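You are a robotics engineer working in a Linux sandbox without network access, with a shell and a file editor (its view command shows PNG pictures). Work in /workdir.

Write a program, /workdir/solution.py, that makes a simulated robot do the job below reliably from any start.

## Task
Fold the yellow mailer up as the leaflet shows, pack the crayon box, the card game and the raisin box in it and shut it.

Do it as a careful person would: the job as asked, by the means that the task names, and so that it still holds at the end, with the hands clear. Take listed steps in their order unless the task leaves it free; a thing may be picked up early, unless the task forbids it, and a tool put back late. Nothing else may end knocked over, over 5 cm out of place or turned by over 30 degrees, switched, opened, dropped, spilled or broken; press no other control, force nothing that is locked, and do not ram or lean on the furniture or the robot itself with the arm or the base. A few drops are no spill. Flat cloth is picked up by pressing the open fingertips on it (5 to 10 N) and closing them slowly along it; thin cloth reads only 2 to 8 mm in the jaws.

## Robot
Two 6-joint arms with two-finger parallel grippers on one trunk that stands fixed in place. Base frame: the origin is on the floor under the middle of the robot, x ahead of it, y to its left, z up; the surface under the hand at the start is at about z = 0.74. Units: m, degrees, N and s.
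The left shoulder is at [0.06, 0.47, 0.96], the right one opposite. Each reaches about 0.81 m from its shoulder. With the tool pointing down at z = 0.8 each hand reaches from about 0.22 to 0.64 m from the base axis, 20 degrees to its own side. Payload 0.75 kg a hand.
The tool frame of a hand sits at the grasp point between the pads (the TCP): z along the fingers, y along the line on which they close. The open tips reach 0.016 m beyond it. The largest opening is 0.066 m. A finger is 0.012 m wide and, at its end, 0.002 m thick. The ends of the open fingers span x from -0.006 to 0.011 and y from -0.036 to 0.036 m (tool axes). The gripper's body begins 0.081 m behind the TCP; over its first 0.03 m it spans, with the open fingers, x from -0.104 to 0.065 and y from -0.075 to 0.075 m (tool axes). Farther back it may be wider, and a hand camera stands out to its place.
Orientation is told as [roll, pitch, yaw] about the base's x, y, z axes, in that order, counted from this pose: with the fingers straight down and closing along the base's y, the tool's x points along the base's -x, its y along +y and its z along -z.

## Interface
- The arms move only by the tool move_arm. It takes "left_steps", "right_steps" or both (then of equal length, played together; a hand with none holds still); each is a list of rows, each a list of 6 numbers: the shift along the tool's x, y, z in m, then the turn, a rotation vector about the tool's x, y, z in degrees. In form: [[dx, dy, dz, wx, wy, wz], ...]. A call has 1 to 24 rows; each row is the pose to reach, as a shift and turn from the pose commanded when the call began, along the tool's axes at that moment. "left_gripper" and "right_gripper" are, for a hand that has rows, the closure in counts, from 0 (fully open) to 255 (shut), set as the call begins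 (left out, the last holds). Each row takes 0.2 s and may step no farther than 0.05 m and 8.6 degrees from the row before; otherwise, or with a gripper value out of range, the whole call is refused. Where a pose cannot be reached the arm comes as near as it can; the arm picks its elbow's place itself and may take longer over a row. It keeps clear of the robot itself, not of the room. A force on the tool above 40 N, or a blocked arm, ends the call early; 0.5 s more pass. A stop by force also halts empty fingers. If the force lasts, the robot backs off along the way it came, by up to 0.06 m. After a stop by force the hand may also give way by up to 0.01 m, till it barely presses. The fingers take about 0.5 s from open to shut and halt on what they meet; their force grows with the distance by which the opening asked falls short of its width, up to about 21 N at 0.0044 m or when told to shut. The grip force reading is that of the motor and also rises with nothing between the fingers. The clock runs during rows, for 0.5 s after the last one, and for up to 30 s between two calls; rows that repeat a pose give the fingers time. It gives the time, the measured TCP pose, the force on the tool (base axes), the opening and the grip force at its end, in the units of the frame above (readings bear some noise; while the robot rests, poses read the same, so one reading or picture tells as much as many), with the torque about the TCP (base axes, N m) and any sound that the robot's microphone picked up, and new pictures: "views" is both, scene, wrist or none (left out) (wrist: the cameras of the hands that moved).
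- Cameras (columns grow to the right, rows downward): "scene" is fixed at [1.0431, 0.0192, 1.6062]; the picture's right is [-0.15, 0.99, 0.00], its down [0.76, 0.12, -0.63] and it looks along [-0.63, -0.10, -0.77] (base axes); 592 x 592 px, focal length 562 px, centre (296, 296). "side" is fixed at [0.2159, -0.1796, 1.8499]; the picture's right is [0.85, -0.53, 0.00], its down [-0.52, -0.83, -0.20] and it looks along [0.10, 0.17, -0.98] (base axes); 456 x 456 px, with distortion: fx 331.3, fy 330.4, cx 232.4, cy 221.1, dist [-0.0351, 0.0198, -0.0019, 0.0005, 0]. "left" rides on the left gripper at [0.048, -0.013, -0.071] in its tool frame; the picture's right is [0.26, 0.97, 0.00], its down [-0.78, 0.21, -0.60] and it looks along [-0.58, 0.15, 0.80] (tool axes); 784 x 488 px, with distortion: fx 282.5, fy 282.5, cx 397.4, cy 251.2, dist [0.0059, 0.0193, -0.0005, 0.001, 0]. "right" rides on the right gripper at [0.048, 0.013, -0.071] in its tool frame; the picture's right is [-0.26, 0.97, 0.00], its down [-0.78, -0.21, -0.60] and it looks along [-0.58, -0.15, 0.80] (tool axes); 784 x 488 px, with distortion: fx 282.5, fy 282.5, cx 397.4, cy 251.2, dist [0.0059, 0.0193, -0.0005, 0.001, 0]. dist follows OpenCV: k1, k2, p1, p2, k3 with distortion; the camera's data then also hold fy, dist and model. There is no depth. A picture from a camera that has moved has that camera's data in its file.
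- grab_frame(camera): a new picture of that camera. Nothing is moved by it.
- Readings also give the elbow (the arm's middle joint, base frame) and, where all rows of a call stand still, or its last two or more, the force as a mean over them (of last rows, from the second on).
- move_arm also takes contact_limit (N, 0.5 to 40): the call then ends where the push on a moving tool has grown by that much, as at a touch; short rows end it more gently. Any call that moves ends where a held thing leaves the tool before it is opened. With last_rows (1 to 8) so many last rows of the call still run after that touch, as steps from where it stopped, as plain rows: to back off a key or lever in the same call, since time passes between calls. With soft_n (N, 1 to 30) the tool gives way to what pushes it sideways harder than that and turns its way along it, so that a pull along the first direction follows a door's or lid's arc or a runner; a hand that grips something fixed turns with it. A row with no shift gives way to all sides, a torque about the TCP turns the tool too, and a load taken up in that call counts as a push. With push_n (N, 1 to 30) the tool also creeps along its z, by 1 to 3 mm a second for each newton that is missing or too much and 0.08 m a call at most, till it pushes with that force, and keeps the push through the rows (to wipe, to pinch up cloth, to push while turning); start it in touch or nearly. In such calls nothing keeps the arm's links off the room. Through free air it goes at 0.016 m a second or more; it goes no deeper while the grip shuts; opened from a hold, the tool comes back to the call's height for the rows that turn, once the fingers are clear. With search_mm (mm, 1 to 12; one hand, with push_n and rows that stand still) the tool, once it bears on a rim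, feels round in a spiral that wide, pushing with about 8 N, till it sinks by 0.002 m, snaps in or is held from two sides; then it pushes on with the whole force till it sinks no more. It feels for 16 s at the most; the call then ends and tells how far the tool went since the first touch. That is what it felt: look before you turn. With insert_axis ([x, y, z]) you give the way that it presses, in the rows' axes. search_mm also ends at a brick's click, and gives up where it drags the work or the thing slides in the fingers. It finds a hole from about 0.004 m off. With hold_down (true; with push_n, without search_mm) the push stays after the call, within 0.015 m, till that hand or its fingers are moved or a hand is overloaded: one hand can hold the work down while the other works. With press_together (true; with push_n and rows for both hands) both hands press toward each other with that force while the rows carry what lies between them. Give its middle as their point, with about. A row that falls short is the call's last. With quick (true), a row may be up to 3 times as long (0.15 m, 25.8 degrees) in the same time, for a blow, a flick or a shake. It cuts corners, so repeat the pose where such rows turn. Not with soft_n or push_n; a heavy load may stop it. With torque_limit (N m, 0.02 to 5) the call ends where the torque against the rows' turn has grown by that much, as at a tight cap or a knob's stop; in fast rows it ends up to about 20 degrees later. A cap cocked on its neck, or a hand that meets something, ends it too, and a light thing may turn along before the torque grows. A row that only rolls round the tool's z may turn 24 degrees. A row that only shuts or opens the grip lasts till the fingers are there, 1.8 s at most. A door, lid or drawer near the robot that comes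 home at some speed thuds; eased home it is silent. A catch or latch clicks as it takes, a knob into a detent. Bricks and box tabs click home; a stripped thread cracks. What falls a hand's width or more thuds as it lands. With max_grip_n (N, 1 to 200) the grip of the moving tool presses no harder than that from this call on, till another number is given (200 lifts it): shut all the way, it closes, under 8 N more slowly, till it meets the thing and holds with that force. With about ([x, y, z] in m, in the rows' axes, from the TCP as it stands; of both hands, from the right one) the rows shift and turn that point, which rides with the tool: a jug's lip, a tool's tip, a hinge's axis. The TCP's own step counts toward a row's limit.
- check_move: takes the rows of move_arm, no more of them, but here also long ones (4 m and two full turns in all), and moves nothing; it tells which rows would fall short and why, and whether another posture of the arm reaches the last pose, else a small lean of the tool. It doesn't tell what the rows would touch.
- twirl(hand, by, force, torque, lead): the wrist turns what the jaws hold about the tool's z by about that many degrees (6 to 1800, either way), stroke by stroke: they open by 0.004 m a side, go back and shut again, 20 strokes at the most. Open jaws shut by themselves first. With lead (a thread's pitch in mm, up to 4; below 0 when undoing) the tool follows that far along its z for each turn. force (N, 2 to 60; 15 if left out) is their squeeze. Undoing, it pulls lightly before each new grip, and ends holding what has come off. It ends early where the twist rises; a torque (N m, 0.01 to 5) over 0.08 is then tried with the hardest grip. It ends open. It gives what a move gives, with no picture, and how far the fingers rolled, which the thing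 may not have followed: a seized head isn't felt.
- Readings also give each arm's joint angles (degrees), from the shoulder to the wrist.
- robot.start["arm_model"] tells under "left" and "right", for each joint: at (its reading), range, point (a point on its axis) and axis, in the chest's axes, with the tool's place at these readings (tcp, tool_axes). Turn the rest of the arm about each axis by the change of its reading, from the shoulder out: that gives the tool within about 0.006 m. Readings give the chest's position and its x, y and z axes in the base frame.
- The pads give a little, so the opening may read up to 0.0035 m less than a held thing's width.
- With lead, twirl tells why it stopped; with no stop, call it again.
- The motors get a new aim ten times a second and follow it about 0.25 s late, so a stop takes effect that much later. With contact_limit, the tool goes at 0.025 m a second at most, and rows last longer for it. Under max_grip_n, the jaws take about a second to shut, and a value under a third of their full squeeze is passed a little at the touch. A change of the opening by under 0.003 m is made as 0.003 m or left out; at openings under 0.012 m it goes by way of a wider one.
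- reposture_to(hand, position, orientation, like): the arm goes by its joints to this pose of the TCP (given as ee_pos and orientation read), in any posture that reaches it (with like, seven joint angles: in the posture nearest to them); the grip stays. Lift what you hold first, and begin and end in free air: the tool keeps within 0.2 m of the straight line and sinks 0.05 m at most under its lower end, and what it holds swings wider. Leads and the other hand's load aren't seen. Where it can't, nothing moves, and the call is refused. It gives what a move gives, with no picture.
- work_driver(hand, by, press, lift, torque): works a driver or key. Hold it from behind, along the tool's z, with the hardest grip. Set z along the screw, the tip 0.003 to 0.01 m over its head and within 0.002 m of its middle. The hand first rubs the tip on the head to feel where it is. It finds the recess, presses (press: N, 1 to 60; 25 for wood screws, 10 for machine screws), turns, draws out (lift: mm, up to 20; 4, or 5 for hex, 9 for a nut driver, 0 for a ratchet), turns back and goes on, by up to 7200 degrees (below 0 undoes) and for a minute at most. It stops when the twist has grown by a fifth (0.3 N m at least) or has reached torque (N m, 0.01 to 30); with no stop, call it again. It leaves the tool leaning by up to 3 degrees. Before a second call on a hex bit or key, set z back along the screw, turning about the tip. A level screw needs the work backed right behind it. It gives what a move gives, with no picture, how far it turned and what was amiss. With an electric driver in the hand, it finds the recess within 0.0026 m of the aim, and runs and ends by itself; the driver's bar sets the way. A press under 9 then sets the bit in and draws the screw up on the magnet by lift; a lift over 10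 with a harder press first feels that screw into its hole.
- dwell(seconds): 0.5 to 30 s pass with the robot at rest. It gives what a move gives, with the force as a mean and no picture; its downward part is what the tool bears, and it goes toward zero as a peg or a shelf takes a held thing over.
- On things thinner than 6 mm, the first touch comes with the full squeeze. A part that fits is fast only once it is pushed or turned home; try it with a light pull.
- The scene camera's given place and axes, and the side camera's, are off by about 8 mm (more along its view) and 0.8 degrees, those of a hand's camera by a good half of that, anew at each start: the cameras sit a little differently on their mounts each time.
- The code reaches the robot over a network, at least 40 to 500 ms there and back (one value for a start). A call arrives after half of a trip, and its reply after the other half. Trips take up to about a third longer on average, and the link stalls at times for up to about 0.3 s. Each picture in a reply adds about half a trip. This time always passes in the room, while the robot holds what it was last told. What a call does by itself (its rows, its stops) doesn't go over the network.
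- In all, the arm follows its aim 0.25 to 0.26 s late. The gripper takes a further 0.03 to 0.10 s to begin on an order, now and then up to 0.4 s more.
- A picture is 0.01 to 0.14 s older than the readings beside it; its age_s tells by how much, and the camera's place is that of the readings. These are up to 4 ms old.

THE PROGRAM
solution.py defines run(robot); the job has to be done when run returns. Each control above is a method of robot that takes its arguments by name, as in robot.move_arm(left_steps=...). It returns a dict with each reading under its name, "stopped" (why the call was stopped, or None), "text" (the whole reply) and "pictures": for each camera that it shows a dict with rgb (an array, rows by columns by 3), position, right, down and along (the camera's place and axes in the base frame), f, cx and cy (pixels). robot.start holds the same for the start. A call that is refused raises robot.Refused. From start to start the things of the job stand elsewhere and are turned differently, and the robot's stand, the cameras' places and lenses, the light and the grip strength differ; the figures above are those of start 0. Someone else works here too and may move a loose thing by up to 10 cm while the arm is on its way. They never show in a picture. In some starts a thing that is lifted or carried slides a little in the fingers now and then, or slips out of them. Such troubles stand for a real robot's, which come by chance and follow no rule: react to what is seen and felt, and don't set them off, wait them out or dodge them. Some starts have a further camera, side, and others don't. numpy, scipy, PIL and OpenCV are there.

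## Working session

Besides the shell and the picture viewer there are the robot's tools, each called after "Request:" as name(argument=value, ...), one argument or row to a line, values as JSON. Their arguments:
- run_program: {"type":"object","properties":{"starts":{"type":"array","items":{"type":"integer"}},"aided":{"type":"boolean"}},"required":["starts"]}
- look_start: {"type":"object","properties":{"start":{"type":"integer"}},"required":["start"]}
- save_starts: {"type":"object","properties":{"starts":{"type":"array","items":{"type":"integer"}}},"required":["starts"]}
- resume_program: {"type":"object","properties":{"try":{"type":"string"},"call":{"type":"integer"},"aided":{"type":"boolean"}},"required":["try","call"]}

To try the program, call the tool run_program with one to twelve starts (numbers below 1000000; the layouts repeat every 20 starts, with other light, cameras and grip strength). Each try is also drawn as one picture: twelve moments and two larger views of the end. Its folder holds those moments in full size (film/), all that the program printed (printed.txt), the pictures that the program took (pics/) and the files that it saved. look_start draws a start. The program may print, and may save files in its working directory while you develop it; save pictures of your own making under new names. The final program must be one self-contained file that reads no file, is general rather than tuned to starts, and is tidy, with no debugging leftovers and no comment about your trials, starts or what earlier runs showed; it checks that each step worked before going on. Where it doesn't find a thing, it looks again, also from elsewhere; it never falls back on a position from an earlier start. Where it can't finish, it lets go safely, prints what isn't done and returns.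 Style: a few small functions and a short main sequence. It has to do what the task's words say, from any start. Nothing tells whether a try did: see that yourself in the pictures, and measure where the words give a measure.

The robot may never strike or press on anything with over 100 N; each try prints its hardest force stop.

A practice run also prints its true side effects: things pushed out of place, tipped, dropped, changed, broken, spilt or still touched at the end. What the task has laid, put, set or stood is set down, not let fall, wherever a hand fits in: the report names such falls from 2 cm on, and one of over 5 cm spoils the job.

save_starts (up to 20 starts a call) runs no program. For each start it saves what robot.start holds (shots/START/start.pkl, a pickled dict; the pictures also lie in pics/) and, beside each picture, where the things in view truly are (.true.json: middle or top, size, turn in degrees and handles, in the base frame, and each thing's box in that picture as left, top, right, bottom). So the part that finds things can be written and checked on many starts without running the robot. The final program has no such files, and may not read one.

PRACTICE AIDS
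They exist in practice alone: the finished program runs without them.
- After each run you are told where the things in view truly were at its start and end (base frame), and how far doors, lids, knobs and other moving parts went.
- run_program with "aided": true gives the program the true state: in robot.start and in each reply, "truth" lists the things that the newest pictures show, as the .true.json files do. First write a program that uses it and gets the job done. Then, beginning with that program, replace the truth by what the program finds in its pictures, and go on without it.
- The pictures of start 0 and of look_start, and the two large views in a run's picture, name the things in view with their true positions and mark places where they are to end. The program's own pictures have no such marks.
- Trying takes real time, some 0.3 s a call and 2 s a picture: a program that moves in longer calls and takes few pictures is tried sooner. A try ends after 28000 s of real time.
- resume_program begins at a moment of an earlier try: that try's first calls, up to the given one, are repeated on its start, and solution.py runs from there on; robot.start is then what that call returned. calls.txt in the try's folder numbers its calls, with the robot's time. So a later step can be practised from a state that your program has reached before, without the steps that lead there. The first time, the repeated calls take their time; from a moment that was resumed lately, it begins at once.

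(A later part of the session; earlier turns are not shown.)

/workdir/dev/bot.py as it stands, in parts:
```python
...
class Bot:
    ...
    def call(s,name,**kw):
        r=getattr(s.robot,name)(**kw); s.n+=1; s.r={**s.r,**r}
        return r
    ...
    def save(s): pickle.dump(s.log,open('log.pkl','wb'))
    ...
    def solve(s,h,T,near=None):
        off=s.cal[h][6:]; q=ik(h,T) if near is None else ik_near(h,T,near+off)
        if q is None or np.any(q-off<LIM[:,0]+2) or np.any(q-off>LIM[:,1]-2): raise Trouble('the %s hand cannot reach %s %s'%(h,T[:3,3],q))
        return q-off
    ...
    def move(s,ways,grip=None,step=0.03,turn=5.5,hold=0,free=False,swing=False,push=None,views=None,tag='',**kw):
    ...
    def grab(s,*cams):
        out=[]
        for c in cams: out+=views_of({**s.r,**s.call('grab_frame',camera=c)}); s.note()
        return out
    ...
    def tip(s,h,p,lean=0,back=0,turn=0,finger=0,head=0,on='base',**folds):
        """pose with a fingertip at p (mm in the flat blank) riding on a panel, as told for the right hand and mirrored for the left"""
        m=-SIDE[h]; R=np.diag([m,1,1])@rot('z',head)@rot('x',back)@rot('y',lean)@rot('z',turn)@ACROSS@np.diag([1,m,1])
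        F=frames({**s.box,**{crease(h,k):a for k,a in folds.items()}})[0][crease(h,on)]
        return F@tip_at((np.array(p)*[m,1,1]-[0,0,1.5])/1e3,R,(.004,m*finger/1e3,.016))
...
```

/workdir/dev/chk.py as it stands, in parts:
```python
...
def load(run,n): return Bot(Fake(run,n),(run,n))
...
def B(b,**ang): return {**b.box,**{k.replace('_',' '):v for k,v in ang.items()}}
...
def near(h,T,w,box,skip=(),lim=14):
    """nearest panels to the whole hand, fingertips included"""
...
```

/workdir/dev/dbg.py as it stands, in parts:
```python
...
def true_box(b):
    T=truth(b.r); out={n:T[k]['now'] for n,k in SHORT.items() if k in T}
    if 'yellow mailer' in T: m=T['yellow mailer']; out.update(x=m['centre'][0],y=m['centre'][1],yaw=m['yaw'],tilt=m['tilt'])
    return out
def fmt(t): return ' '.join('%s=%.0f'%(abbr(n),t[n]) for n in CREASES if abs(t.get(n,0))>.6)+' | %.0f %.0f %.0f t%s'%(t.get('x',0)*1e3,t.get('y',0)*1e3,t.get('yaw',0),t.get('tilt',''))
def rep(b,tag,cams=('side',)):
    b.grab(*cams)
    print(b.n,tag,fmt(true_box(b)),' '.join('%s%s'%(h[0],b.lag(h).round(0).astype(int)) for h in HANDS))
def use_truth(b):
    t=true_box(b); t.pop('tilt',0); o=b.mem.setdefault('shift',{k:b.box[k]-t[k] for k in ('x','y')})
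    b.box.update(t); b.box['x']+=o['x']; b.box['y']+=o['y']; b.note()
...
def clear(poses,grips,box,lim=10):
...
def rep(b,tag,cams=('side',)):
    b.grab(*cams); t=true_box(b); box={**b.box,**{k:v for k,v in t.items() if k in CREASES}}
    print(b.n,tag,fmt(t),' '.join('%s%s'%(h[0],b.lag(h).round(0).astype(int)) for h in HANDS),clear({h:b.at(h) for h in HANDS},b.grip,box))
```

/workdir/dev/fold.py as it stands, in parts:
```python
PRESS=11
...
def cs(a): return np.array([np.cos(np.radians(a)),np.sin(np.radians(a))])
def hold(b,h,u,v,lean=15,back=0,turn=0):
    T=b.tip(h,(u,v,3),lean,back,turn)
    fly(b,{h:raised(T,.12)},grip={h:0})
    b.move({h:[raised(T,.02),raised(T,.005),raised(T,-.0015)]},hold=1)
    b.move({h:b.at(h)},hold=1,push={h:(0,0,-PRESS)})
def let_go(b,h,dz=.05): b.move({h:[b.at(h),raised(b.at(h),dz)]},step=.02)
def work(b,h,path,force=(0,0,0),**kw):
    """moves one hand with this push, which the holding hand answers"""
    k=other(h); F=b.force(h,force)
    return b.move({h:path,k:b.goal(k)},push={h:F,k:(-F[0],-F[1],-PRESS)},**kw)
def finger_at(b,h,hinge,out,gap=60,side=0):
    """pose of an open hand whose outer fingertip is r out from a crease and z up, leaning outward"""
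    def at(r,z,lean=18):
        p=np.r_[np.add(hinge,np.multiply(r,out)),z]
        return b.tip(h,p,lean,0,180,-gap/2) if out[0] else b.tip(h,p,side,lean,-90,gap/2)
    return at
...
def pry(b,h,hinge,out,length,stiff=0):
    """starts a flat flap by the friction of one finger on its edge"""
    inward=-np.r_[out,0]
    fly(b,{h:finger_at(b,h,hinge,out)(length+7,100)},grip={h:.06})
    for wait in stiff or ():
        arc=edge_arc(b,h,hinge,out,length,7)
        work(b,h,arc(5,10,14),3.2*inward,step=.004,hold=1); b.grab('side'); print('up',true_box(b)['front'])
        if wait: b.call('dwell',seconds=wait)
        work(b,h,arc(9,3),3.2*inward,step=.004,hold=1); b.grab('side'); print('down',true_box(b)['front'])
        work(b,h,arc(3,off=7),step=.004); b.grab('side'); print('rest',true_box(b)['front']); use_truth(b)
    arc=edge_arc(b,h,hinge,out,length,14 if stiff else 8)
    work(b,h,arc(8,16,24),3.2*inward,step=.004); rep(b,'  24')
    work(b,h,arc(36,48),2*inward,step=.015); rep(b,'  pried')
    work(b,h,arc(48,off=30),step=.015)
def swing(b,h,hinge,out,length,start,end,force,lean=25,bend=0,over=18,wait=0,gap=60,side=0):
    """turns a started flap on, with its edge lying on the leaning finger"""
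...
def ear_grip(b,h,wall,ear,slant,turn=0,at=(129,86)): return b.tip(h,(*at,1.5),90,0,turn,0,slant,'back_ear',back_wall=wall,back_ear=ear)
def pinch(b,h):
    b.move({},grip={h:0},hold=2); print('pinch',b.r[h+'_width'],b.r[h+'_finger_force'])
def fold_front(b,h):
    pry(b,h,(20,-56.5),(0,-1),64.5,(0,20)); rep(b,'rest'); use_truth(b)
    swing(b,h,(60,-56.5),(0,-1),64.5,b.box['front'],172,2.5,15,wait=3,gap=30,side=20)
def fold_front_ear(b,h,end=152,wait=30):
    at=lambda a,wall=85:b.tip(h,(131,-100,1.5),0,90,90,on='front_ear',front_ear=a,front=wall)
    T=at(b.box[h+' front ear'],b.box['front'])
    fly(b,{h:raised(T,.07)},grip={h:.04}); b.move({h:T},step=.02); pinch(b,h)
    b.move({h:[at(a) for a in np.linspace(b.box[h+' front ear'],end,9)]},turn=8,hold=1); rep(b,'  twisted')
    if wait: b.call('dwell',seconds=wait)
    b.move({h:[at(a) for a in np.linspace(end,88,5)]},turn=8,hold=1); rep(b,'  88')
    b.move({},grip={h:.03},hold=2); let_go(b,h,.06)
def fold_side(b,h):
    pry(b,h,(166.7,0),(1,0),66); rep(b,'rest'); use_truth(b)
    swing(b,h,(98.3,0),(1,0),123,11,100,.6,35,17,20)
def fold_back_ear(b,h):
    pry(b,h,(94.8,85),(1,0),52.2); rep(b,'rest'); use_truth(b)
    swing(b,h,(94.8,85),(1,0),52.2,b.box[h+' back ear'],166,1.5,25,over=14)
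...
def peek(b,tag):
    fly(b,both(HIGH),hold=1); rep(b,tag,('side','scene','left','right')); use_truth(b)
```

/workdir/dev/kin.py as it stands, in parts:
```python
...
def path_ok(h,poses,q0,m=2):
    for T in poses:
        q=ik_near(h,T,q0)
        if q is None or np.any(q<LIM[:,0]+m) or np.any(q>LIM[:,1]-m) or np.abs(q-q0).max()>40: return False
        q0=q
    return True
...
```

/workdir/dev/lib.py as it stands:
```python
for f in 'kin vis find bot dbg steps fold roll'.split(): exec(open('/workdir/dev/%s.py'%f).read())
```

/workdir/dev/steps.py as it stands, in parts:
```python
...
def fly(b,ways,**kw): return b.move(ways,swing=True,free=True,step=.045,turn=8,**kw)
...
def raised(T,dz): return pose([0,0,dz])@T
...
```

```bash
cd /workdir/dev; python3 - <<'E'
s=open('fold.py').read()
a=s.index("def fold_front(b,h)"); e=s.index("def fold_back_ear")
s=s[:a]+'''def fold_front(b,h):
    pry(b,h,(20,-56.5),(0,-1),64.5,(0,)); rep(b,'rest'); use_truth(b)
    swing(b,h,(60,-56.5),(0,-1),64.5,b.box['front'],138,2.5,15,wait=30,gap=30,side=20)
def fold_front_ear(b,h,turn,wall=85):
    at=lambda a,wall=wall:b.tip(h,(131,-100,1.5),0,90,turn,on='front_ear',front_ear=a,front=wall)
    start=b.box[h+' front ear']; T=at(start,b.box['front'])
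    end=next(a for a in range(152,100,-2) if path_ok(h,[at(x) for x in np.linspace(start,a,9)],b.solve(h,T),5)); print('end',end)
    fly(b,{h:raised(T,.07)},grip={h:.04}); b.move({h:T},step=.02); pinch(b,h)
    b.move({h:[at(a) for a in np.linspace(start,end,9)]},turn=8,hold=1); rep(b,'  twisted')
    b.call('dwell',seconds=30)
    b.move({h:[at(a) for a in np.linspace(end,88,5)]},turn=8,hold=1); rep(b,'  88')
    b.move({},grip={h:.03},hold=2); let_go(b,h,.06)
'''+s[e:]
s=s.replace("b.grab('side'); print('up',true_box(b)['front'])","").replace("; b.grab('side'); print('down',true_box(b)['front'])","").replace("hold=1); \n","hold=1)\n")
open('fold.py','w').write(s)
E
cat > roll.py <<'E'
def stand_back(b,h):
    """turns the back wall upright by its ear and presses that on the base, which holds the box too"""
    grip=lambda a,slant=53:ear_grip(b,h,a,88,slant,0,(126,92)); a0=b.box['back']
    fly(b,{h:raised(grip(a0,35),.05)},grip={h:.04})
    b.move({h:grip(a0)},step=.015,hold=1); pinch(b,h)
    b.move({h:[grip(a) for a in np.linspace(a0,91,5)]},step=.01,hold=1,push={h:(0,0,-3)}); rep(b,'91')
    b.move({h:b.at(h)},hold=1,push={h:(0,0,-PRESS)}); rep(b,'pressed')
def roll(b,h):
    at=lambda u,z,gap=60:b.tip(h,(u,0,z),0,16,0,-gap/2)
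    fly(b,{h:at(150,150)},grip={h:.06})
    b.move({h:[at(190,140),at(188,97)]},step=.02)
    b.move({h:[at(174,97),at(150,108),at(120,114),at(95,113)]},step=.015,hold=1); rep(b,'up')
    arc=lambda a,gap:at(*(np.array([95,68])+47*cs(a)),gap)
    b.move({h:[arc(a,60) for a in (115,135)]},step=.012,hold=1); rep(b,'135')
    b.move({h:[arc(a,60) for a in (155,175)]},step=.012,hold=1); rep(b,'175')
    for angles,gap in (((190,205),52),((215,225),42),((235,245),28)):
        b.move({h:[arc(a,gap) for a in angles]},grip={h:gap/1e3},step=.008,hold=1); rep(b,'%d'%angles[-1])
    r=b.move({h:at(95,22,0)},grip={h:0},step=.004,hold=3); print([l for l in r['text'].split('\n') if 'ound' in l or 'click' in l],b.r[h+'_width']); rep(b,'shut')
    b.move({},grip={h:.03},hold=2); rep(b,'open')
E
cat > e1.py <<'E'
def run(robot):
    b=Bot(robot,('040_start16',197)); h,k='right','left'
    try:
        let_go(b,h,.06); b.grab('side'); use_truth(b)
        fold_front_ear(b,h,90); rep(b,'ear'); use_truth(b)
        pry(b,h,(166.7,0),(1,0),66); rep(b,'rest'); let_go(b,k,.12); peek(b,'pried')
        hold(b,h,140,-10,10,0,0); stand_back(b,k); let_go(b,h); rep(b,'alone'); use_truth(b)
        fly(b,{h:finger_at(b,h,(98.3,0),(1,0))(148,60,35)},grip={h:.06})
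        swing(b,h,(98.3,0),(1,0),123,11,100,.6,35,17,20); rep(b,'swung'); use_truth(b)
        roll(b,h)
    finally: b.save()
E
./mk e1.py; grep -n "def pry" -A14 fold.py
```

```text
28:def pry(b,h,hinge,out,length,stiff=0):
29-    """starts a flat flap by the friction of one finger on its edge"""
30-    inward=-np.r_[out,0]
31-    fly(b,{h:finger_at(b,h,hinge,out)(length+7,100)},grip={h:.06})
32-    for wait in stiff or ():
33-        arc=edge_arc(b,h,hinge,out,length,7)
34-        work(b,h,arc(5,10,14),3.2*inward,step=.004,hold=1)
35-        if wait: b.call('dwell',seconds=wait)
36-        work(b,h,arc(9,3),3.2*inward,step=.004,hold=1)
37-        work(b,h,arc(3,off=7),step=.004); b.grab('side'); print('rest',true_box(b)['front']); use_truth(b)
38-    arc=edge_arc(b,h,hinge,out,length,14 if stiff else 8)
39-    work(b,h,arc(8,16,24),3.2*inward,step=.004); rep(b,'  24')
40-    work(b,h,arc(36,48),2*inward,step=.015); rep(b,'  pried')
41-    work(b,h,arc(48,off=30),step=.015)
42-def swing(b,h,hinge,out,length,start,end,force,lean=25,bend=0,over=18,wait=0,gap=60,side=0):
```

Request:
resume_program(
  try="040_start16",
  call=197,
  aided=true,
)

```text
start 16: the program ran to its end; ended at 726 s after 72 calls; force stops 0; side effects: parcel left back ear is still touched; parcel right inner is still touched; picture: runs/041_start16/film.png
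truly, at the start (base frame, m): yellow mailer middle [0.35, 0.145, 0.741], turned 146.0 degrees; crayon box middle [0.357, 0.363, 0.748], turned -25.0 degrees; yellow mailer inside top [0.348, 0.142, 0.743], turned 146.0 degrees; card game middle [0.551, -0.341, 0.749], turned -67.0 degrees; raisin box middle [0.368, -0.368, 0.749], turned 21.0 degrees; yellow mailer front wall middle [0.4, 0.219, 0.741], turned to 0.0 degrees (shut 90.0, open 0.0); yellow mailer left lid wing middle [0.344, -0.064, 0.741], turned to 0.0 degrees (shut 90.0, open 0.0); yellow mailer right front ear middle [0.299, 0.284, 0.741], turned to -0.0 degrees (shut 90.0, open 0.0); yellow mailer right outer wall middle [0.241, 0.218, 0.741], turned to -0.0 degrees (shut 90.0, open 0.0); yellow mailer left front ear middle [0.499, 0.151, 0.741], turned to -0.0 degrees (shut 90.0, open 0.0); yellow mailer back wall middle [0.301, 0.071, 0.741], turned to -0.0 degrees (shut 90.0, open 0.0); yellow mailer tuck flap middle [0.206, -0.072, 0.741], turned to -0.0 degrees (shut 90.0, open 0.0); yellow mailer left outer wall middle [0.459, 0.072, 0.741], turned to -0.0 degrees (shut 90.0, open 0.0); yellow mailer right wall top middle [0.211, 0.238, 0.741], turned to -0.0 degrees (shut 90.0, open 0.0); yellow mailer lid middle [0.252, -0.002, 0.741], turned to -0.0 degrees (shut 90.0, open 0.0); yellow mailer right back ear middle [0.202, 0.139, 0.741], turned to 0.0 degrees (shut 90.0, open 0.0)
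truly, at the end (base frame, m): yellow mailer middle [0.402, 0.006, 0.741], turned -84.0 degrees; crayon box middle [0.357, 0.363, 0.748], turned -25.0 degrees; yellow mailer inside top [0.406, 0.007, 0.743], turned -84.0 degrees; card game middle [0.551, -0.341, 0.749], turned -67.0 degrees; raisin box middle [0.368, -0.368, 0.749], turned 21.0 degrees; yellow mailer right inner wall middle [0.411, -0.076, 0.781], turned to 116.0 degrees (shut 90.0, open 0.0); yellow mailer right outer wall middle [0.413, -0.092, 0.774], turned to 89.5 degrees (shut 90.0, open 0.0); yellow mailer right wall top middle [0.413, -0.089, 0.809], turned to 43.9 degrees (shut 90.0, open 0.0); yellow mailer left back ear middle [0.422, 0.104, 0.772], turned to 90.8 degrees (shut 90.0, open 0.0); yellow mailer right front ear middle [0.377, -0.092, 0.776], turned to 89.4 degrees (shut 90.0, open 0.0); yellow mailer right back ear middle [0.443, -0.085, 0.772], turned to 89.5 degrees (shut 90.0, open 0.0); yellow mailer left outer wall middle [0.387, 0.136, 0.742], turned to 0.6 degrees (shut 90.0, open 0.0); yellow mailer left front ear middle [0.328, 0.119, 0.772], turned to -1.0 degrees (shut 90.0, open 0.0); yellow mailer left wall top middle [0.383, 0.172, 0.742], turned to 0.2 degrees (shut 90.0, open 0.0); yellow mailer left lid wing middle [0.444, 0.123, 0.862], turned to 0.0 degrees (shut 90.0, open 0.0); yellow mailer right lid wing middle [0.47, -0.098, 0.862], turned to -2.1 degrees (shut 90.0, open 0.0)
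truly, parts that move: yellow mailer front wall turns from 90 (shut) to 0 (open) degrees: 0 at the start, 0 to 137.5 on the way, 82 at the end; yellow mailer left lid wing turns from 90 (shut) to 0 (open) degrees: 0 at the start, 0 to 0 on the way, 0 at the end; yellow mailer right front ear turns from 90 (shut) to 0 (open) degrees: -0 at the start, -5.6 to 150.9 on the way, 89.4 at the end; yellow mailer right outer wall turns from 90 (shut) to 0 (open) degrees: -0 at the start, -0.2 to 90.5 on the way, 89.5 at the end; yellow mailer left front ear turns from 90 (shut) to 0 (open) degrees: -0 at the start, -5.6 to 0.2 on the way, -1 at the end; yellow mailer back wall turns from 90 (shut) to 0 (open) degrees: -0 at the start, -0 to 92.4 on the way, 92.4 at the end; yellow mailer tuck flap turns from 90 (shut) to 0 (open) degrees: -0 at the start, -0 to -0 on the way, -0 at the end; yellow mailer left outer wall turns from 90 (shut) to 0 (open) degrees: -0 at the start, -0 to 2.4 on the way, 0.6 at the end
end 152
pinch 0.0017 32.8
205   twisted front=85 back=41 LFE=-1 LBE=89 RFE=151 RBE=86 | 401 5 -85 t0 l[ 5 -1  0] r[ 2  1 -1] hands:15
208   88 front=85 back=41 LFE=-1 LBE=89 RFE=88 RBE=86 | 401 5 -85 t0 l[ 5 -1  0] r[ 2  0 -1] 
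211 ear front=82 back=41 LFE=-1 LBE=89 RFE=88 RBE=86 | 401 5 -85 t0 l[ 5 -1  0] r[ 1  0 -1] 
217   24 front=82 back=41 LFE=-1 LBE=89 RFE=88 RBE=86 RT=11 RI=12 | 401 4 -85 t0 l[ 4 -1  0] r[ 4  0 -1] 
219   pried front=82 back=41 LFE=-1 LBE=89 RFE=88 RBE=86 RT=16 RI=35 | 401 4 -85 t0 l[ 4 -1  0] r[2 0 2] 
221 rest front=82 back=41 LFE=-1 LBE=89 RFE=88 RBE=86 RT=2 RI=12 | 401 4 -85 t0 l[ 4 -1  0] r[-1  1  0] 
227 pried LFE=-1 LBE=89 RFE=88 RBE=86 RT=2 RI=12 | 400 5 -85 t0 l[-1  1 -1] r[ 0 -1 -2] 
pinch 0.0017 33.4
235 91 back=90 LFE=-1 LBE=89 RFE=88 RBE=86 RT=2 RI=12 | 401 4 -85 t0 l[-2  0  2] r[ 1  0 -1] 
237 pressed back=92 LFE=-1 LBE=89 RFE=88 RBE=86 RT=2 RI=12 | 401 4 -85 t0 l[ 0 -1 -1] r[1 0 0] 
239 alone LFE=-1 LBE=89 RFE=88 RBE=86 RT=2 RI=12 | 401 4 -85 t0 l[ 0 -1 -1] r[0 0 2] 
244   swung40 LFE=-1 LBE=91 LO=2 RFE=88 RBE=87 RW=-1 RO=19 RT=12 RI=25 | 401 4 -85 t2 l[ 0 -1 -1] r[1 1 1] 
246   swung76 LFE=-1 LBE=91 LO=2 RFE=88 RBE=88 RW=-1 RO=61 RT=10 RI=23 | 401 4 -85 t2 l[ 0 -2 -1] r[0 1 2] 
248   swung100 lid=-2 LFE=-1 LBE=91 LO=2 RBE=89 RW=-5 RO=85 RT=10 RI=24 | 401 4 -85 t2 l[ 0 -2 -1] r[ 2  2 -1] 
251 swung front=82 back=92 LFE=-1 LBE=91 LO=2 RW=-2 RT=4 RI=14 | 400 4 -85 t2 l[ 0 -2 -1] r[1 0 0] 
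255 up back=92 LFE=-1 LBE=91 LO=1 RFE=88 RW=-3 RO=74 RT=13 RI=35 | 400 5 -84 t0 l[ 0 -2 -1] r[1 0 0] 
257 135 LFE=-1 LBE=91 LO=1 RFE=88 RBE=89 RW=-5 RO=85 RT=16 RI=47 | 400 5 -84 t1 l[ 0 -2 -1] r[4 1 0] 
259 175 LFE=-1 LBE=90 LO=1 RFE=89 RBE=89 RW=-3 RO=87 RT=16 RI=78 | 401 5 -84 t0 l[ 0 -2 -1] r[2 4 4] 
261 205 LFE=-1 LBE=90 LO=1 RFE=89 RBE=90 RW=-3 RO=89 RT=16 RI=102 | 401 5 -84 t0 l[ 0 -2 -1] r[0 4 6] hands:28
263 225 front=82 LFE=-1 LBE=90 LO=1 RFE=90 RBE=90 RO=90 RT=14 RI=122 | 400 5 -84 t0 l[ 0 -2 -1] r[-3  1  5] r.fing~RO:4 hands:30
265 245 LFE=-1 LBE=91 RFE=90 RBE=90 RW=-2 RO=90 RT=17 RI=134 | 401 6 -84 t0 l[ 1 -2 -1] r[-4  2 10] r.fing~RO:1
[] 0.0089
267 shut LFE=-1 LBE=91 RFE=90 RBE=90 RW=-3 RO=90 RT=53 RI=125 | 402 6 -84 t0 l[ 2 -2 -1] r[-2  5 12] r.fing~RT:1
269 open LFE=-1 LBE=91 RFE=89 RBE=90 RW=-2 RO=90 RT=44 RI=116 | 402 6 -84 t0 l[ 2 -2 -1] r[-3  3 12]
```

```bash
cd /workdir/dev
cat > roll.py <<'E'
def stand_back(b,h):
    """turns the back wall upright by its ear and presses that on the base, which holds the box too"""
    grip=lambda a,slant=53:ear_grip(b,h,a,88,slant,0,(126,92)); a0=b.box['back']
    fly(b,{h:raised(grip(a0,35),.05)},grip={h:.04})
    b.move({h:grip(a0)},step=.015,hold=1); pinch(b,h)
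    b.move({h:[grip(a) for a in np.linspace(a0,91,5)]},step=.01,hold=1,push={h:(0,0,-3)}); rep(b,'91')
    b.move({h:b.at(h)},hold=1,push={h:(0,0,-PRESS)}); rep(b,'pressed')
BACK=22
def raise_side(b,h):
    """turns the outer wall up with the outer finger and creases its top close to the root"""
    at=lambda p:b.tip(h,(p[0],-8,p[1]),35,BACK,0,30)
    about=lambda c,R,a:at(np.add(c,R*cs(a)))
    fly(b,{h:at((250,80))},grip={h:.06})
    b.move({h:[at((246,30)),at((242,3))]},step=.02); b.move({h:at((219,5))},step=.008,hold=1)
    work(b,h,[about((98.3,1.5),*x) for x in ((117,10),(108,22),(97,36),(88,50))],(-.4,0,.4),step=.012,hold=1); rep(b,'50')
    work(b,h,[about((98.3,1.5),87,a) for a in (65,80,92)],(-1,0,0),step=.012,hold=1); rep(b,'92')
    for angles,F in (((115,135),(-2.5,0,-2.5)),((155,175),(-1,0,-4)),((190,),(0,0,-4))):
        work(b,h,[about((98.3,66.6),22,a) for a in angles],F,step=.006,hold=1); rep(b,'top%d'%angles[-1])
    work(b,h,[about((98.3,66.6),24,a) for a in (160,130,100)]+[about((98.3,1.5),92,a) for a in (75,60,45,30)],step=.012)
def roll(b,h):
    at=lambda u,z,gap=60:b.tip(h,(u,-8,z),0,BACK,0,-gap/2)
    b.move({h:[raised(b.at(h),.06),at(180,110),at(175,95)]},step=.03,free=True)
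    b.move({h:[at(150,100),at(120,110),at(95,113)]},step=.015,hold=1); rep(b,'up')
    arc=lambda a,gap:at(*(np.array([93,67])+45*cs(a)),gap)
    b.move({h:[arc(a,60) for a in (115,135)]},step=.012,hold=1); rep(b,'135')
    b.move({h:[arc(a,60) for a in (155,175)]},step=.012,hold=1); rep(b,'175')
    for angles,gap in (((190,205),52),((215,225),42),((235,245),28)):
        b.move({h:[arc(a,gap) for a in angles]},grip={h:gap/1e3},step=.008,hold=1); rep(b,'%d'%angles[-1])
    r=b.move({h:at(95,22,0)},grip={h:0},step=.004,hold=3); print([l for l in r['text'].split('\n') if 'ound' in l or 'click' in l],b.r[h+'_width']); rep(b,'shut')
    b.move({},grip={h:.04},hold=2); rep(b,'open')
E
cat > t.py <<'E'
exec(open('chk.py').read())
b=load('041_start16',239); b.box.update(back=92.4,front=82); h,k='right','left'; H=b.at(k); print(fmt(b.box))
for yaw in (-85,-93):
  b.box['yaw']=yaw
  at=lambda p:b.tip(h,(p[0],-8,p[1]),35,BACK,0,30)
  for p,o,t,i in (((242,3),0,2,12),((219,5),0,2,12),((155,69),40,10,23),((95,88),90,10,23),((77,63),90,85,25)):
    box=B(b,right_outer=o,right_top=t,right_inner=i); T=at(p); print(p,near(h,T,.06,box,('RI','RT')),clear({h:T,k:H},{h:.06,k:.003},box,0))
at=lambda u,z,gap=60:b.tip(h,(u,-8,z),0,BACK,0,-gap/2)
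for a,g in ((90,60),(175,60),(205,52),(245,28),(270,10)):
    box=B(b,right_outer=90,right_top=(a-90)/2,right_inner=(a-90)/2); T=at(*(np.array([95,68])+47*cs(a)),g); print(a,near(h,T,g/1e3,box,('RI','RT','RO')),clear({h:T,k:H},{h:g/1e3,k:.003},box,0))
E
python3 t.py
```

```text
front=82 back=92 LFE=-1 LBE=89 RFE=88 RBE=86 RT=2 RI=12 | 400 3 -85 t
(242, 3) [ 24  28 129 107  28  90] room 88  
(219, 5) [ 28  28 127 109  26  92] room 86  
(155, 69) [ 37  21 120  83  19 129] room 98  
(95, 88) [ 45  22 112  62  16 156] room 102  
(77, 63) [ 47  27 109  71  14 149] room 90 tips~RFE:4 tips~RO:4 
(242, 3) [ 30  25 137 134  26  75] room 48  
(219, 5) [ 34  26 134 136  24  76] room 50  
(155, 69) [ 43  18 125 103  11 119] room 74  
(95, 88) [ 49  21 114  54   8 174] room 85  
(77, 63) [ 51  26 111  68   6 161] room 75 tips~RFE:4 tips~RO:4 
90 [  56   23   99  -25   49 -106] room 102  
175 [  59   34   89  -26   49 -102] room 81  hands:24
205 [  59   37   90  -27   46 -100] room 72 tips~RFE:6 tips~RBE:9 hands:16
245 [ 58  38  93 -29  42 -98] room 63 fing~front:6 tips~RFE:5 tips~RBE:8 hands:26
270 [ 57  37  96 -30  40 -97] room 61 fing~front:5 fing~RFE:-0 tips~RBE:8 
```

```bash
cd /workdir/dev; cat mk; wc -l *.py; cat kin.py bot.py
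```

```text
#!/bin/bash
cd /workdir/dev && cat kin.py vis.py find.py bot.py dbg.py steps.py fold.py roll.py "$@" > ../solution.py
   30 an.py
   94 bot.py
   57 chk.py
   50 dbg.py
   11 e1.py
   22 e2.py
   10 e_roll.py
   19 ex.py
   18 find.py
   87 fold.py
   79 kin.py
    1 lib.py
   30 roll.py
   50 steps.py
   10 t.py
   17 t2.py
   15 t3.py
    9 t4.py
   11 t5.py
  117 vis.py
   11 vis0.py
  748 total
import numpy as np, cv2, pickle, os
from scipy.spatial.transform import Rotation as Rot
np.set_printoptions(precision=4,suppress=True,linewidth=170)
HANDS=('left','right')
SIDE={'left':1.0,'right':-1.0}
DOWN=np.diag([-1.0,1.0,-1.0])
def rot(axis,deg):
    a=np.radians(deg); c,s=np.cos(a),np.sin(a)
    if axis=='x': return np.array([[1,0,0],[0,c,-s],[0,s,c]])
    if axis=='y': return np.array([[c,0,s],[0,1,0],[-s,0,c]])
    return np.array([[c,-s,0],[s,c,0],[0,0,1]])
def pose(p,R=None):
    T=np.eye(4); T[:3,3]=p
    if R is not None: T[:3,:3]=R
    return T
def inv(T): return pose(-T[:3,:3].T@T[:3,3],T[:3,:3].T)
def apply(T,P): return np.asarray(P,float)@T[:3,:3].T+T[:3,3]
def rotvec(R): return Rot.from_matrix(R).as_rotvec(degrees=True)
def from_rpy(o): return Rot.from_euler('xyz',o,degrees=True).as_matrix()@DOWN
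def to_rpy(R): return Rot.from_matrix(R@DOWN).as_euler('xyz',degrees=True)
def read_pose(r,h): return pose(r[h+'_ee_pos'],from_rpy(r[h+'_orientation']))
def read_q(r,h):
    q=r[h+'_joint angles']; s=SIDE[h]
    return np.array([-s*q[0],q[1],q[3],-s*q[4],q[5],-s*q[6]])
WRIST_TO_TCP=0.1997
TOOL=np.array([[0,0,1.],[0,1,0],[-1,0,0]])
def fk(h,q,chain=False):
    S=np.array([0.06,0.47*SIDE[h],0.96])
    R1=rot('z',q[0]); R2=R1@rot('y',q[1]); E=S+R2@[0.06,0,0.3]
    R3=R2@rot('y',q[2]-90); W=E+R3@[0.3,0,0]
    R4=R3@rot('x',q[3]); R5=R4@rot('y',q[4]); R6=R5@rot('x',q[5])
    T=pose(W+R6[:,0]*WRIST_TO_TCP,R6@TOOL)
    if chain: return T,[S,S,E,W,W,W],[R1[:,2],R1[:,1],R1[:,1],R3[:,0],R4[:,1],R5[:,0]]
    return T
def jac(h,q):
    T,P,A=fk(h,q,True)
    return np.array([np.r_[np.cross(a,T[:3,3]-p),a] for p,a in zip(P,A)]).T
LIM=np.array([[-175,175],[-104,70],[2,178],[-175,175],[-105,126],[-175,175]])
def ik(h,T):
    S=np.array([0.06,0.47*SIDE[h],0.96]); d=T[:3,3]-T[:3,2]*WRIST_TO_TCP-S
    r=np.hypot(d[0],d[1]); L=np.linalg.norm(d); a=np.hypot(.06,.3); b=0.3
    if L>a+b-1e-4: return None
    up=np.arctan2(r,d[2])-np.arccos((a*a+L*L-b*b)/(2*a*L))
    bend=np.pi-np.arccos((a*a+b*b-L*L)/(2*a*b)); off=np.arctan2(.06,.3)
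    q=np.degrees([np.arctan2(d[1],d[0]),up-off,bend+off])
    M=(rot('z',q[0])@rot('y',q[1]+q[2]-90)).T@T[:3,:3]@TOOL.T
    return np.r_[q,np.degrees([np.arctan2(M[1,0],-M[2,0]),np.arccos(np.clip(M[0,0],-1,1)),np.arctan2(M[0,1],M[0,2])])]
def reachable(h,T,m=3):
    q=ik(h,T)
    return q is not None and np.all(q>LIM[:,0]+m) and np.all(q<LIM[:,1]-m) and q[2]>22
def lerp(A,B,t):
    w=rotvec(A[:3,:3].T@B[:3,:3])
    return pose(A[:3,3]+t*(B[:3,3]-A[:3,3]),A[:3,:3]@Rot.from_rotvec(w*t,degrees=True).as_matrix())
def aim(head,lean,roll=0.0):
    """tool leaning by lean from straight down so that the tip leads towards azimuth head; roll 0 has the fingers side by side, hand camera underneath"""
    return rot('z',head)@rot('y',-lean)@DOWN@rot('z',roll)
def ik_near(h,T,q0):
    q=ik(h,T)
    if q is None: return None
    alt=q+[0,0,0,180,-2*q[4],180]; best=None
    for c in (q,alt):
        c=c.copy(); c[[3,5]]=q0[[3,5]]+(c[[3,5]]-q0[[3,5]]+180)%360-180
        if best is None or np.abs(c-q0).sum()<np.abs(best-q0).sum(): best=c
    return best
def path_ok(h,poses,q0,m=2):
    for T in poses:
        q=ik_near(h,T,q0)
        if q is None or np.any(q<LIM[:,0]+m) or np.any(q>LIM[:,1]-m) or np.abs(q-q0).max()>40: return False
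        q0=q
    return True
PLAY=np.array([0.12,0.83,0.45,0.33,0.28,0.35])
SAG=np.array([0,0.24,-0.22,1.3,0.6,9.0])
def sag(h,q):
    T,P,A=fk(h,q,True); S,E,W=P[0],P[2],P[3]; G=W+T[:3,2]*0.08
    loads=[((S+E)/2,7.8,2),((E+W)/2,5.9,4),(G,8.8,6),(G-T[:3,0]*0.06,1.5,6)]
    return SAG*np.array([sum(np.cross(p-P[j],[0,0,-w])@A[j] for p,w,n in loads if j<n) for j in range(6)])
def tip_at(p,R,off=(0,0,0.016)): return pose(np.asarray(p)-R@np.asarray(off),R)
def counts(w): return int(np.clip(round(255*(1-w/0.066)),0,255))
STIFF=np.array([50,265,227,10,37,10.])
STIFF=np.array([50,265,227,10,37,10.])
ACROSS=np.array([[0,1,0],[1,0,0],[0,0,-1.]])
class Trouble(Exception): pass
class Bot:
    KEEP=('n','cmd','want','bias','dirn','grip','cal','box','mem','load')
    def __init__(s,robot,resume=None):
        s.robot=robot; s.r=robot.start; s.log=[]; s.n=0; s.cal=new_cal(); s.box=None; s.mem={}
        s.cmd={h:pose(np.array(s.r[h+'_ee_pos'])+[0,0,0.003],DOWN) for h in HANDS}
        s.want={h:s.q(h) for h in HANDS}
        s.bias={h:np.array([0,-0.75,0.5,-0.2*SIDE[h],0.55,0.2*SIDE[h]]) for h in HANDS}
        s.dirn={h:np.zeros(6) for h in HANDS}; s.load={h:np.zeros(3) for h in HANDS}
        s.grip={h:0.066 for h in HANDS}
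        if resume:
            s.log=[x for x in pickle.load(open('/workdir/runs/%s/log.pkl'%resume[0],'rb')) if x['n']<=resume[1]][-1:]
            for k in s.KEEP: setattr(s,k,copy.deepcopy(s.log[-1][k]))
            s.r={**s.log[-1]['r'],**s.r}
    def call(s,name,**kw):
        r=getattr(s.robot,name)(**kw); s.n+=1; s.r={**s.r,**r}
        return r
    def note(s,tag=''):
        r={k:v for k,v in s.r.items() if k not in('text','arm_model')}
        if s.log and s.log[-1]['n']==s.n: s.log.pop()
        s.log.append(dict(copy.deepcopy({k:getattr(s,k) for k in s.KEEP}),tag=tag,r=r))
    def save(s): pickle.dump(s.log,open('log.pkl','wb'))
    def q(s,h): return read_joints(s.r,h)
    def true(s,h,q): return fk(h,q+s.cal[h][6:])
    def at(s,h): return s.true(h,s.q(h))
    def goal(s,h): return s.true(h,s.want[h])
    def solve(s,h,T,near=None):
        off=s.cal[h][6:]; q=ik(h,T) if near is None else ik_near(h,T,near+off)
        if q is None or np.any(q-off<LIM[:,0]+2) or np.any(q-off>LIM[:,1]-2): raise Trouble('the %s hand cannot reach %s %s'%(h,T[:3,3],q))
        return q-off
    def leg(s,h,q,T,t,swing):
        if swing: return q+(s.solve(h,T)-q)*t[:,None]
        A=s.true(h,q); out=[]
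        for k in t: q=s.solve(h,lerp(A,T,k),q); out.append(q)
        return np.array(out)
    def move(s,ways,grip=None,step=0.03,turn=5.5,hold=0,free=False,swing=False,push=None,views=None,tag='',**kw):
        ways={h:(w if isinstance(w,list) else [w]) for h,w in ways.items()}; path={h:[s.want[h]] for h in ways}
        for i in range(max([len(w) for w in ways.values()],default=0)):
            to={h:w[min(i,len(w)-1)] for h,w in ways.items()}
            n=max(span(s.true(h,path[h][-1]),to[h],step,turn) for h in ways)
            if swing: n=max([n]+[int(np.abs(s.solve(h,to[h])-path[h][-1]).max()/turn)+1 for h in ways])
            for h in ways: path[h]+=list(s.leg(h,path[h][-1],to[h],np.arange(1,n+1)/n,swing))
        rows={h:[] for h in ways}; dirs={h:[] for h in ways}
        for h in ways:
            path[h]+=path[h][-1:]*hold; d=s.dirn[h]; F0=s.load[h]; F1=s.load[h]=np.array((push or {}).get(h,(0,0,0)),float)
            if np.abs(np.diff(path[h],axis=0)).max()>40: raise Trouble('the %s wrist would flip'%h)
            if free: path[h][0]=s.q(h)
            for k,(p,q) in enumerate(zip(path[h],path[h][1:])):
                d=np.clip(d+(q-p)/0.08,-1,1); F=F0+(F1-F0)*min(1,(k+1)/2)
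                give=np.degrees(jac(h,q).T@np.r_[F,np.cross(fk(h,q)[:3,2]*.016,F)]/STIFF)
                d=np.where(np.abs(q-p)<.02,np.clip(d+give/.08,-1,1),d)
                rows[h].append(fk(h,q-s.bias[h]-sag(h,q)+PLAY*d+give)); dirs[h].append(d)
        N=max([len(r) for r in rows.values()],default=1+hold)
        for h in grip or {}: rows.setdefault(h,[s.cmd[h]]*N)
        todo=[]; last=s.cmd
        for k in range(N):
            n=max(span(last[h],rows[h][k],.049,8.5) for h in rows)
            todo+=[({h:lerp(last[h],rows[h][k],(j+1)/n) for h in rows},k) for j in range(n)]; last=todo[-1][0]
        for i in range(0,len(todo),24):
            a=dict(kw); part=todo[i:i+24]; end=i+24>=len(todo)
            for h in rows:
                a[h+'_steps']=[[float(x) for x in np.r_[D[:3,3],rotvec(D[:3,:3])]] for D in (inv(s.cmd[h])@T[h] for T,_ in part)]
                if i==0 and h in (grip or {}): s.grip[h]=grip[h]; a[h+'_gripper']=counts(grip[h])
            if views and end: a['views']=views
            r=s.call('move_arm',**a); T,k=part[-1]; s.cmd.update(T)
            for h in ways: s.want[h]=path[h][k+1]; s.dirn[h]=dirs[h][k]
            if 'short' in r['text'] or r['stopped']: print('TEXT',s.n,r['stopped'],[l for l in r['text'].split('\n') if 'short' in l])
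            if r['stopped'] or 'short' in r['text']:
                for h in HANDS if r['stopped'] else rows: s.cmd[h]=read_pose(s.r,h); s.want[h]=s.q(h); s.load[h]=np.zeros(3)
                s.note(tag); raise Trouble('a move was stopped: %s'%r['stopped'])
            if free and end:
                for h in ways: s.bias[h]=s.bias[h]+0.6*np.clip(s.q(h)-s.want[h],-1,1)*(np.abs(s.dirn[h])>.99)
            s.note(tag)
        return r
    def grab(s,*cams):
        out=[]
        for c in cams: out+=views_of({**s.r,**s.call('grab_frame',camera=c)}); s.note()
        return out
    def frame(s): return pose([s.box['x'],s.box['y'],s.box['z']-.0015],rot('z',s.box['yaw']))
    def tip(s,h,p,lean=0,back=0,turn=0,finger=0,head=0,on='base',**folds):
        """pose with a fingertip at p (mm in the flat blank) riding on a panel, as told for the right hand and mirrored for the left"""
        m=-SIDE[h]; R=np.diag([m,1,1])@rot('z',head)@rot('x',back)@rot('y',lean)@rot('z',turn)@ACROSS@np.diag([1,m,1])
        F=frames({**s.box,**{crease(h,k):a for k,a in folds.items()}})[0][crease(h,on)]
        return F@tip_at((np.array(p)*[m,1,1]-[0,0,1.5])/1e3,R,(.004,m*finger/1e3,.016))
    def where(s,h,finger=0): return apply(inv(s.frame())@s.at(h),[.004,-SIDE[h]*finger/1e3,.016])*[-SIDE[h]*1e3,1e3,1e3]
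    def lag(s,h): return s.frame()[:3,:3].T@(s.at(h)-s.goal(h))[:3,3]*[-SIDE[h]*1e3,1e3,1e3]
    def force(s,h,F): return s.frame()[:3,:3]@(np.array(F)*[-SIDE[h],1,1])
def span(A,B,step,turn): return max(1,int(np.ceil(max(np.linalg.norm(A[:3,3]-B[:3,3])/step,np.linalg.norm(rotvec(A[:3,:3].T@B[:3,:3]))/turn)-1e-6)))
def read_joints(r,h):
    q=read_q(r,h); p=ik_near(h,read_pose(r,h),q)
    return q if p is None or np.abs(p-q).max()>1.5 else p
def crease(h,name): name=name.replace('_wall','').replace('_',' '); return name if name in PANELS else h+' '+name
```

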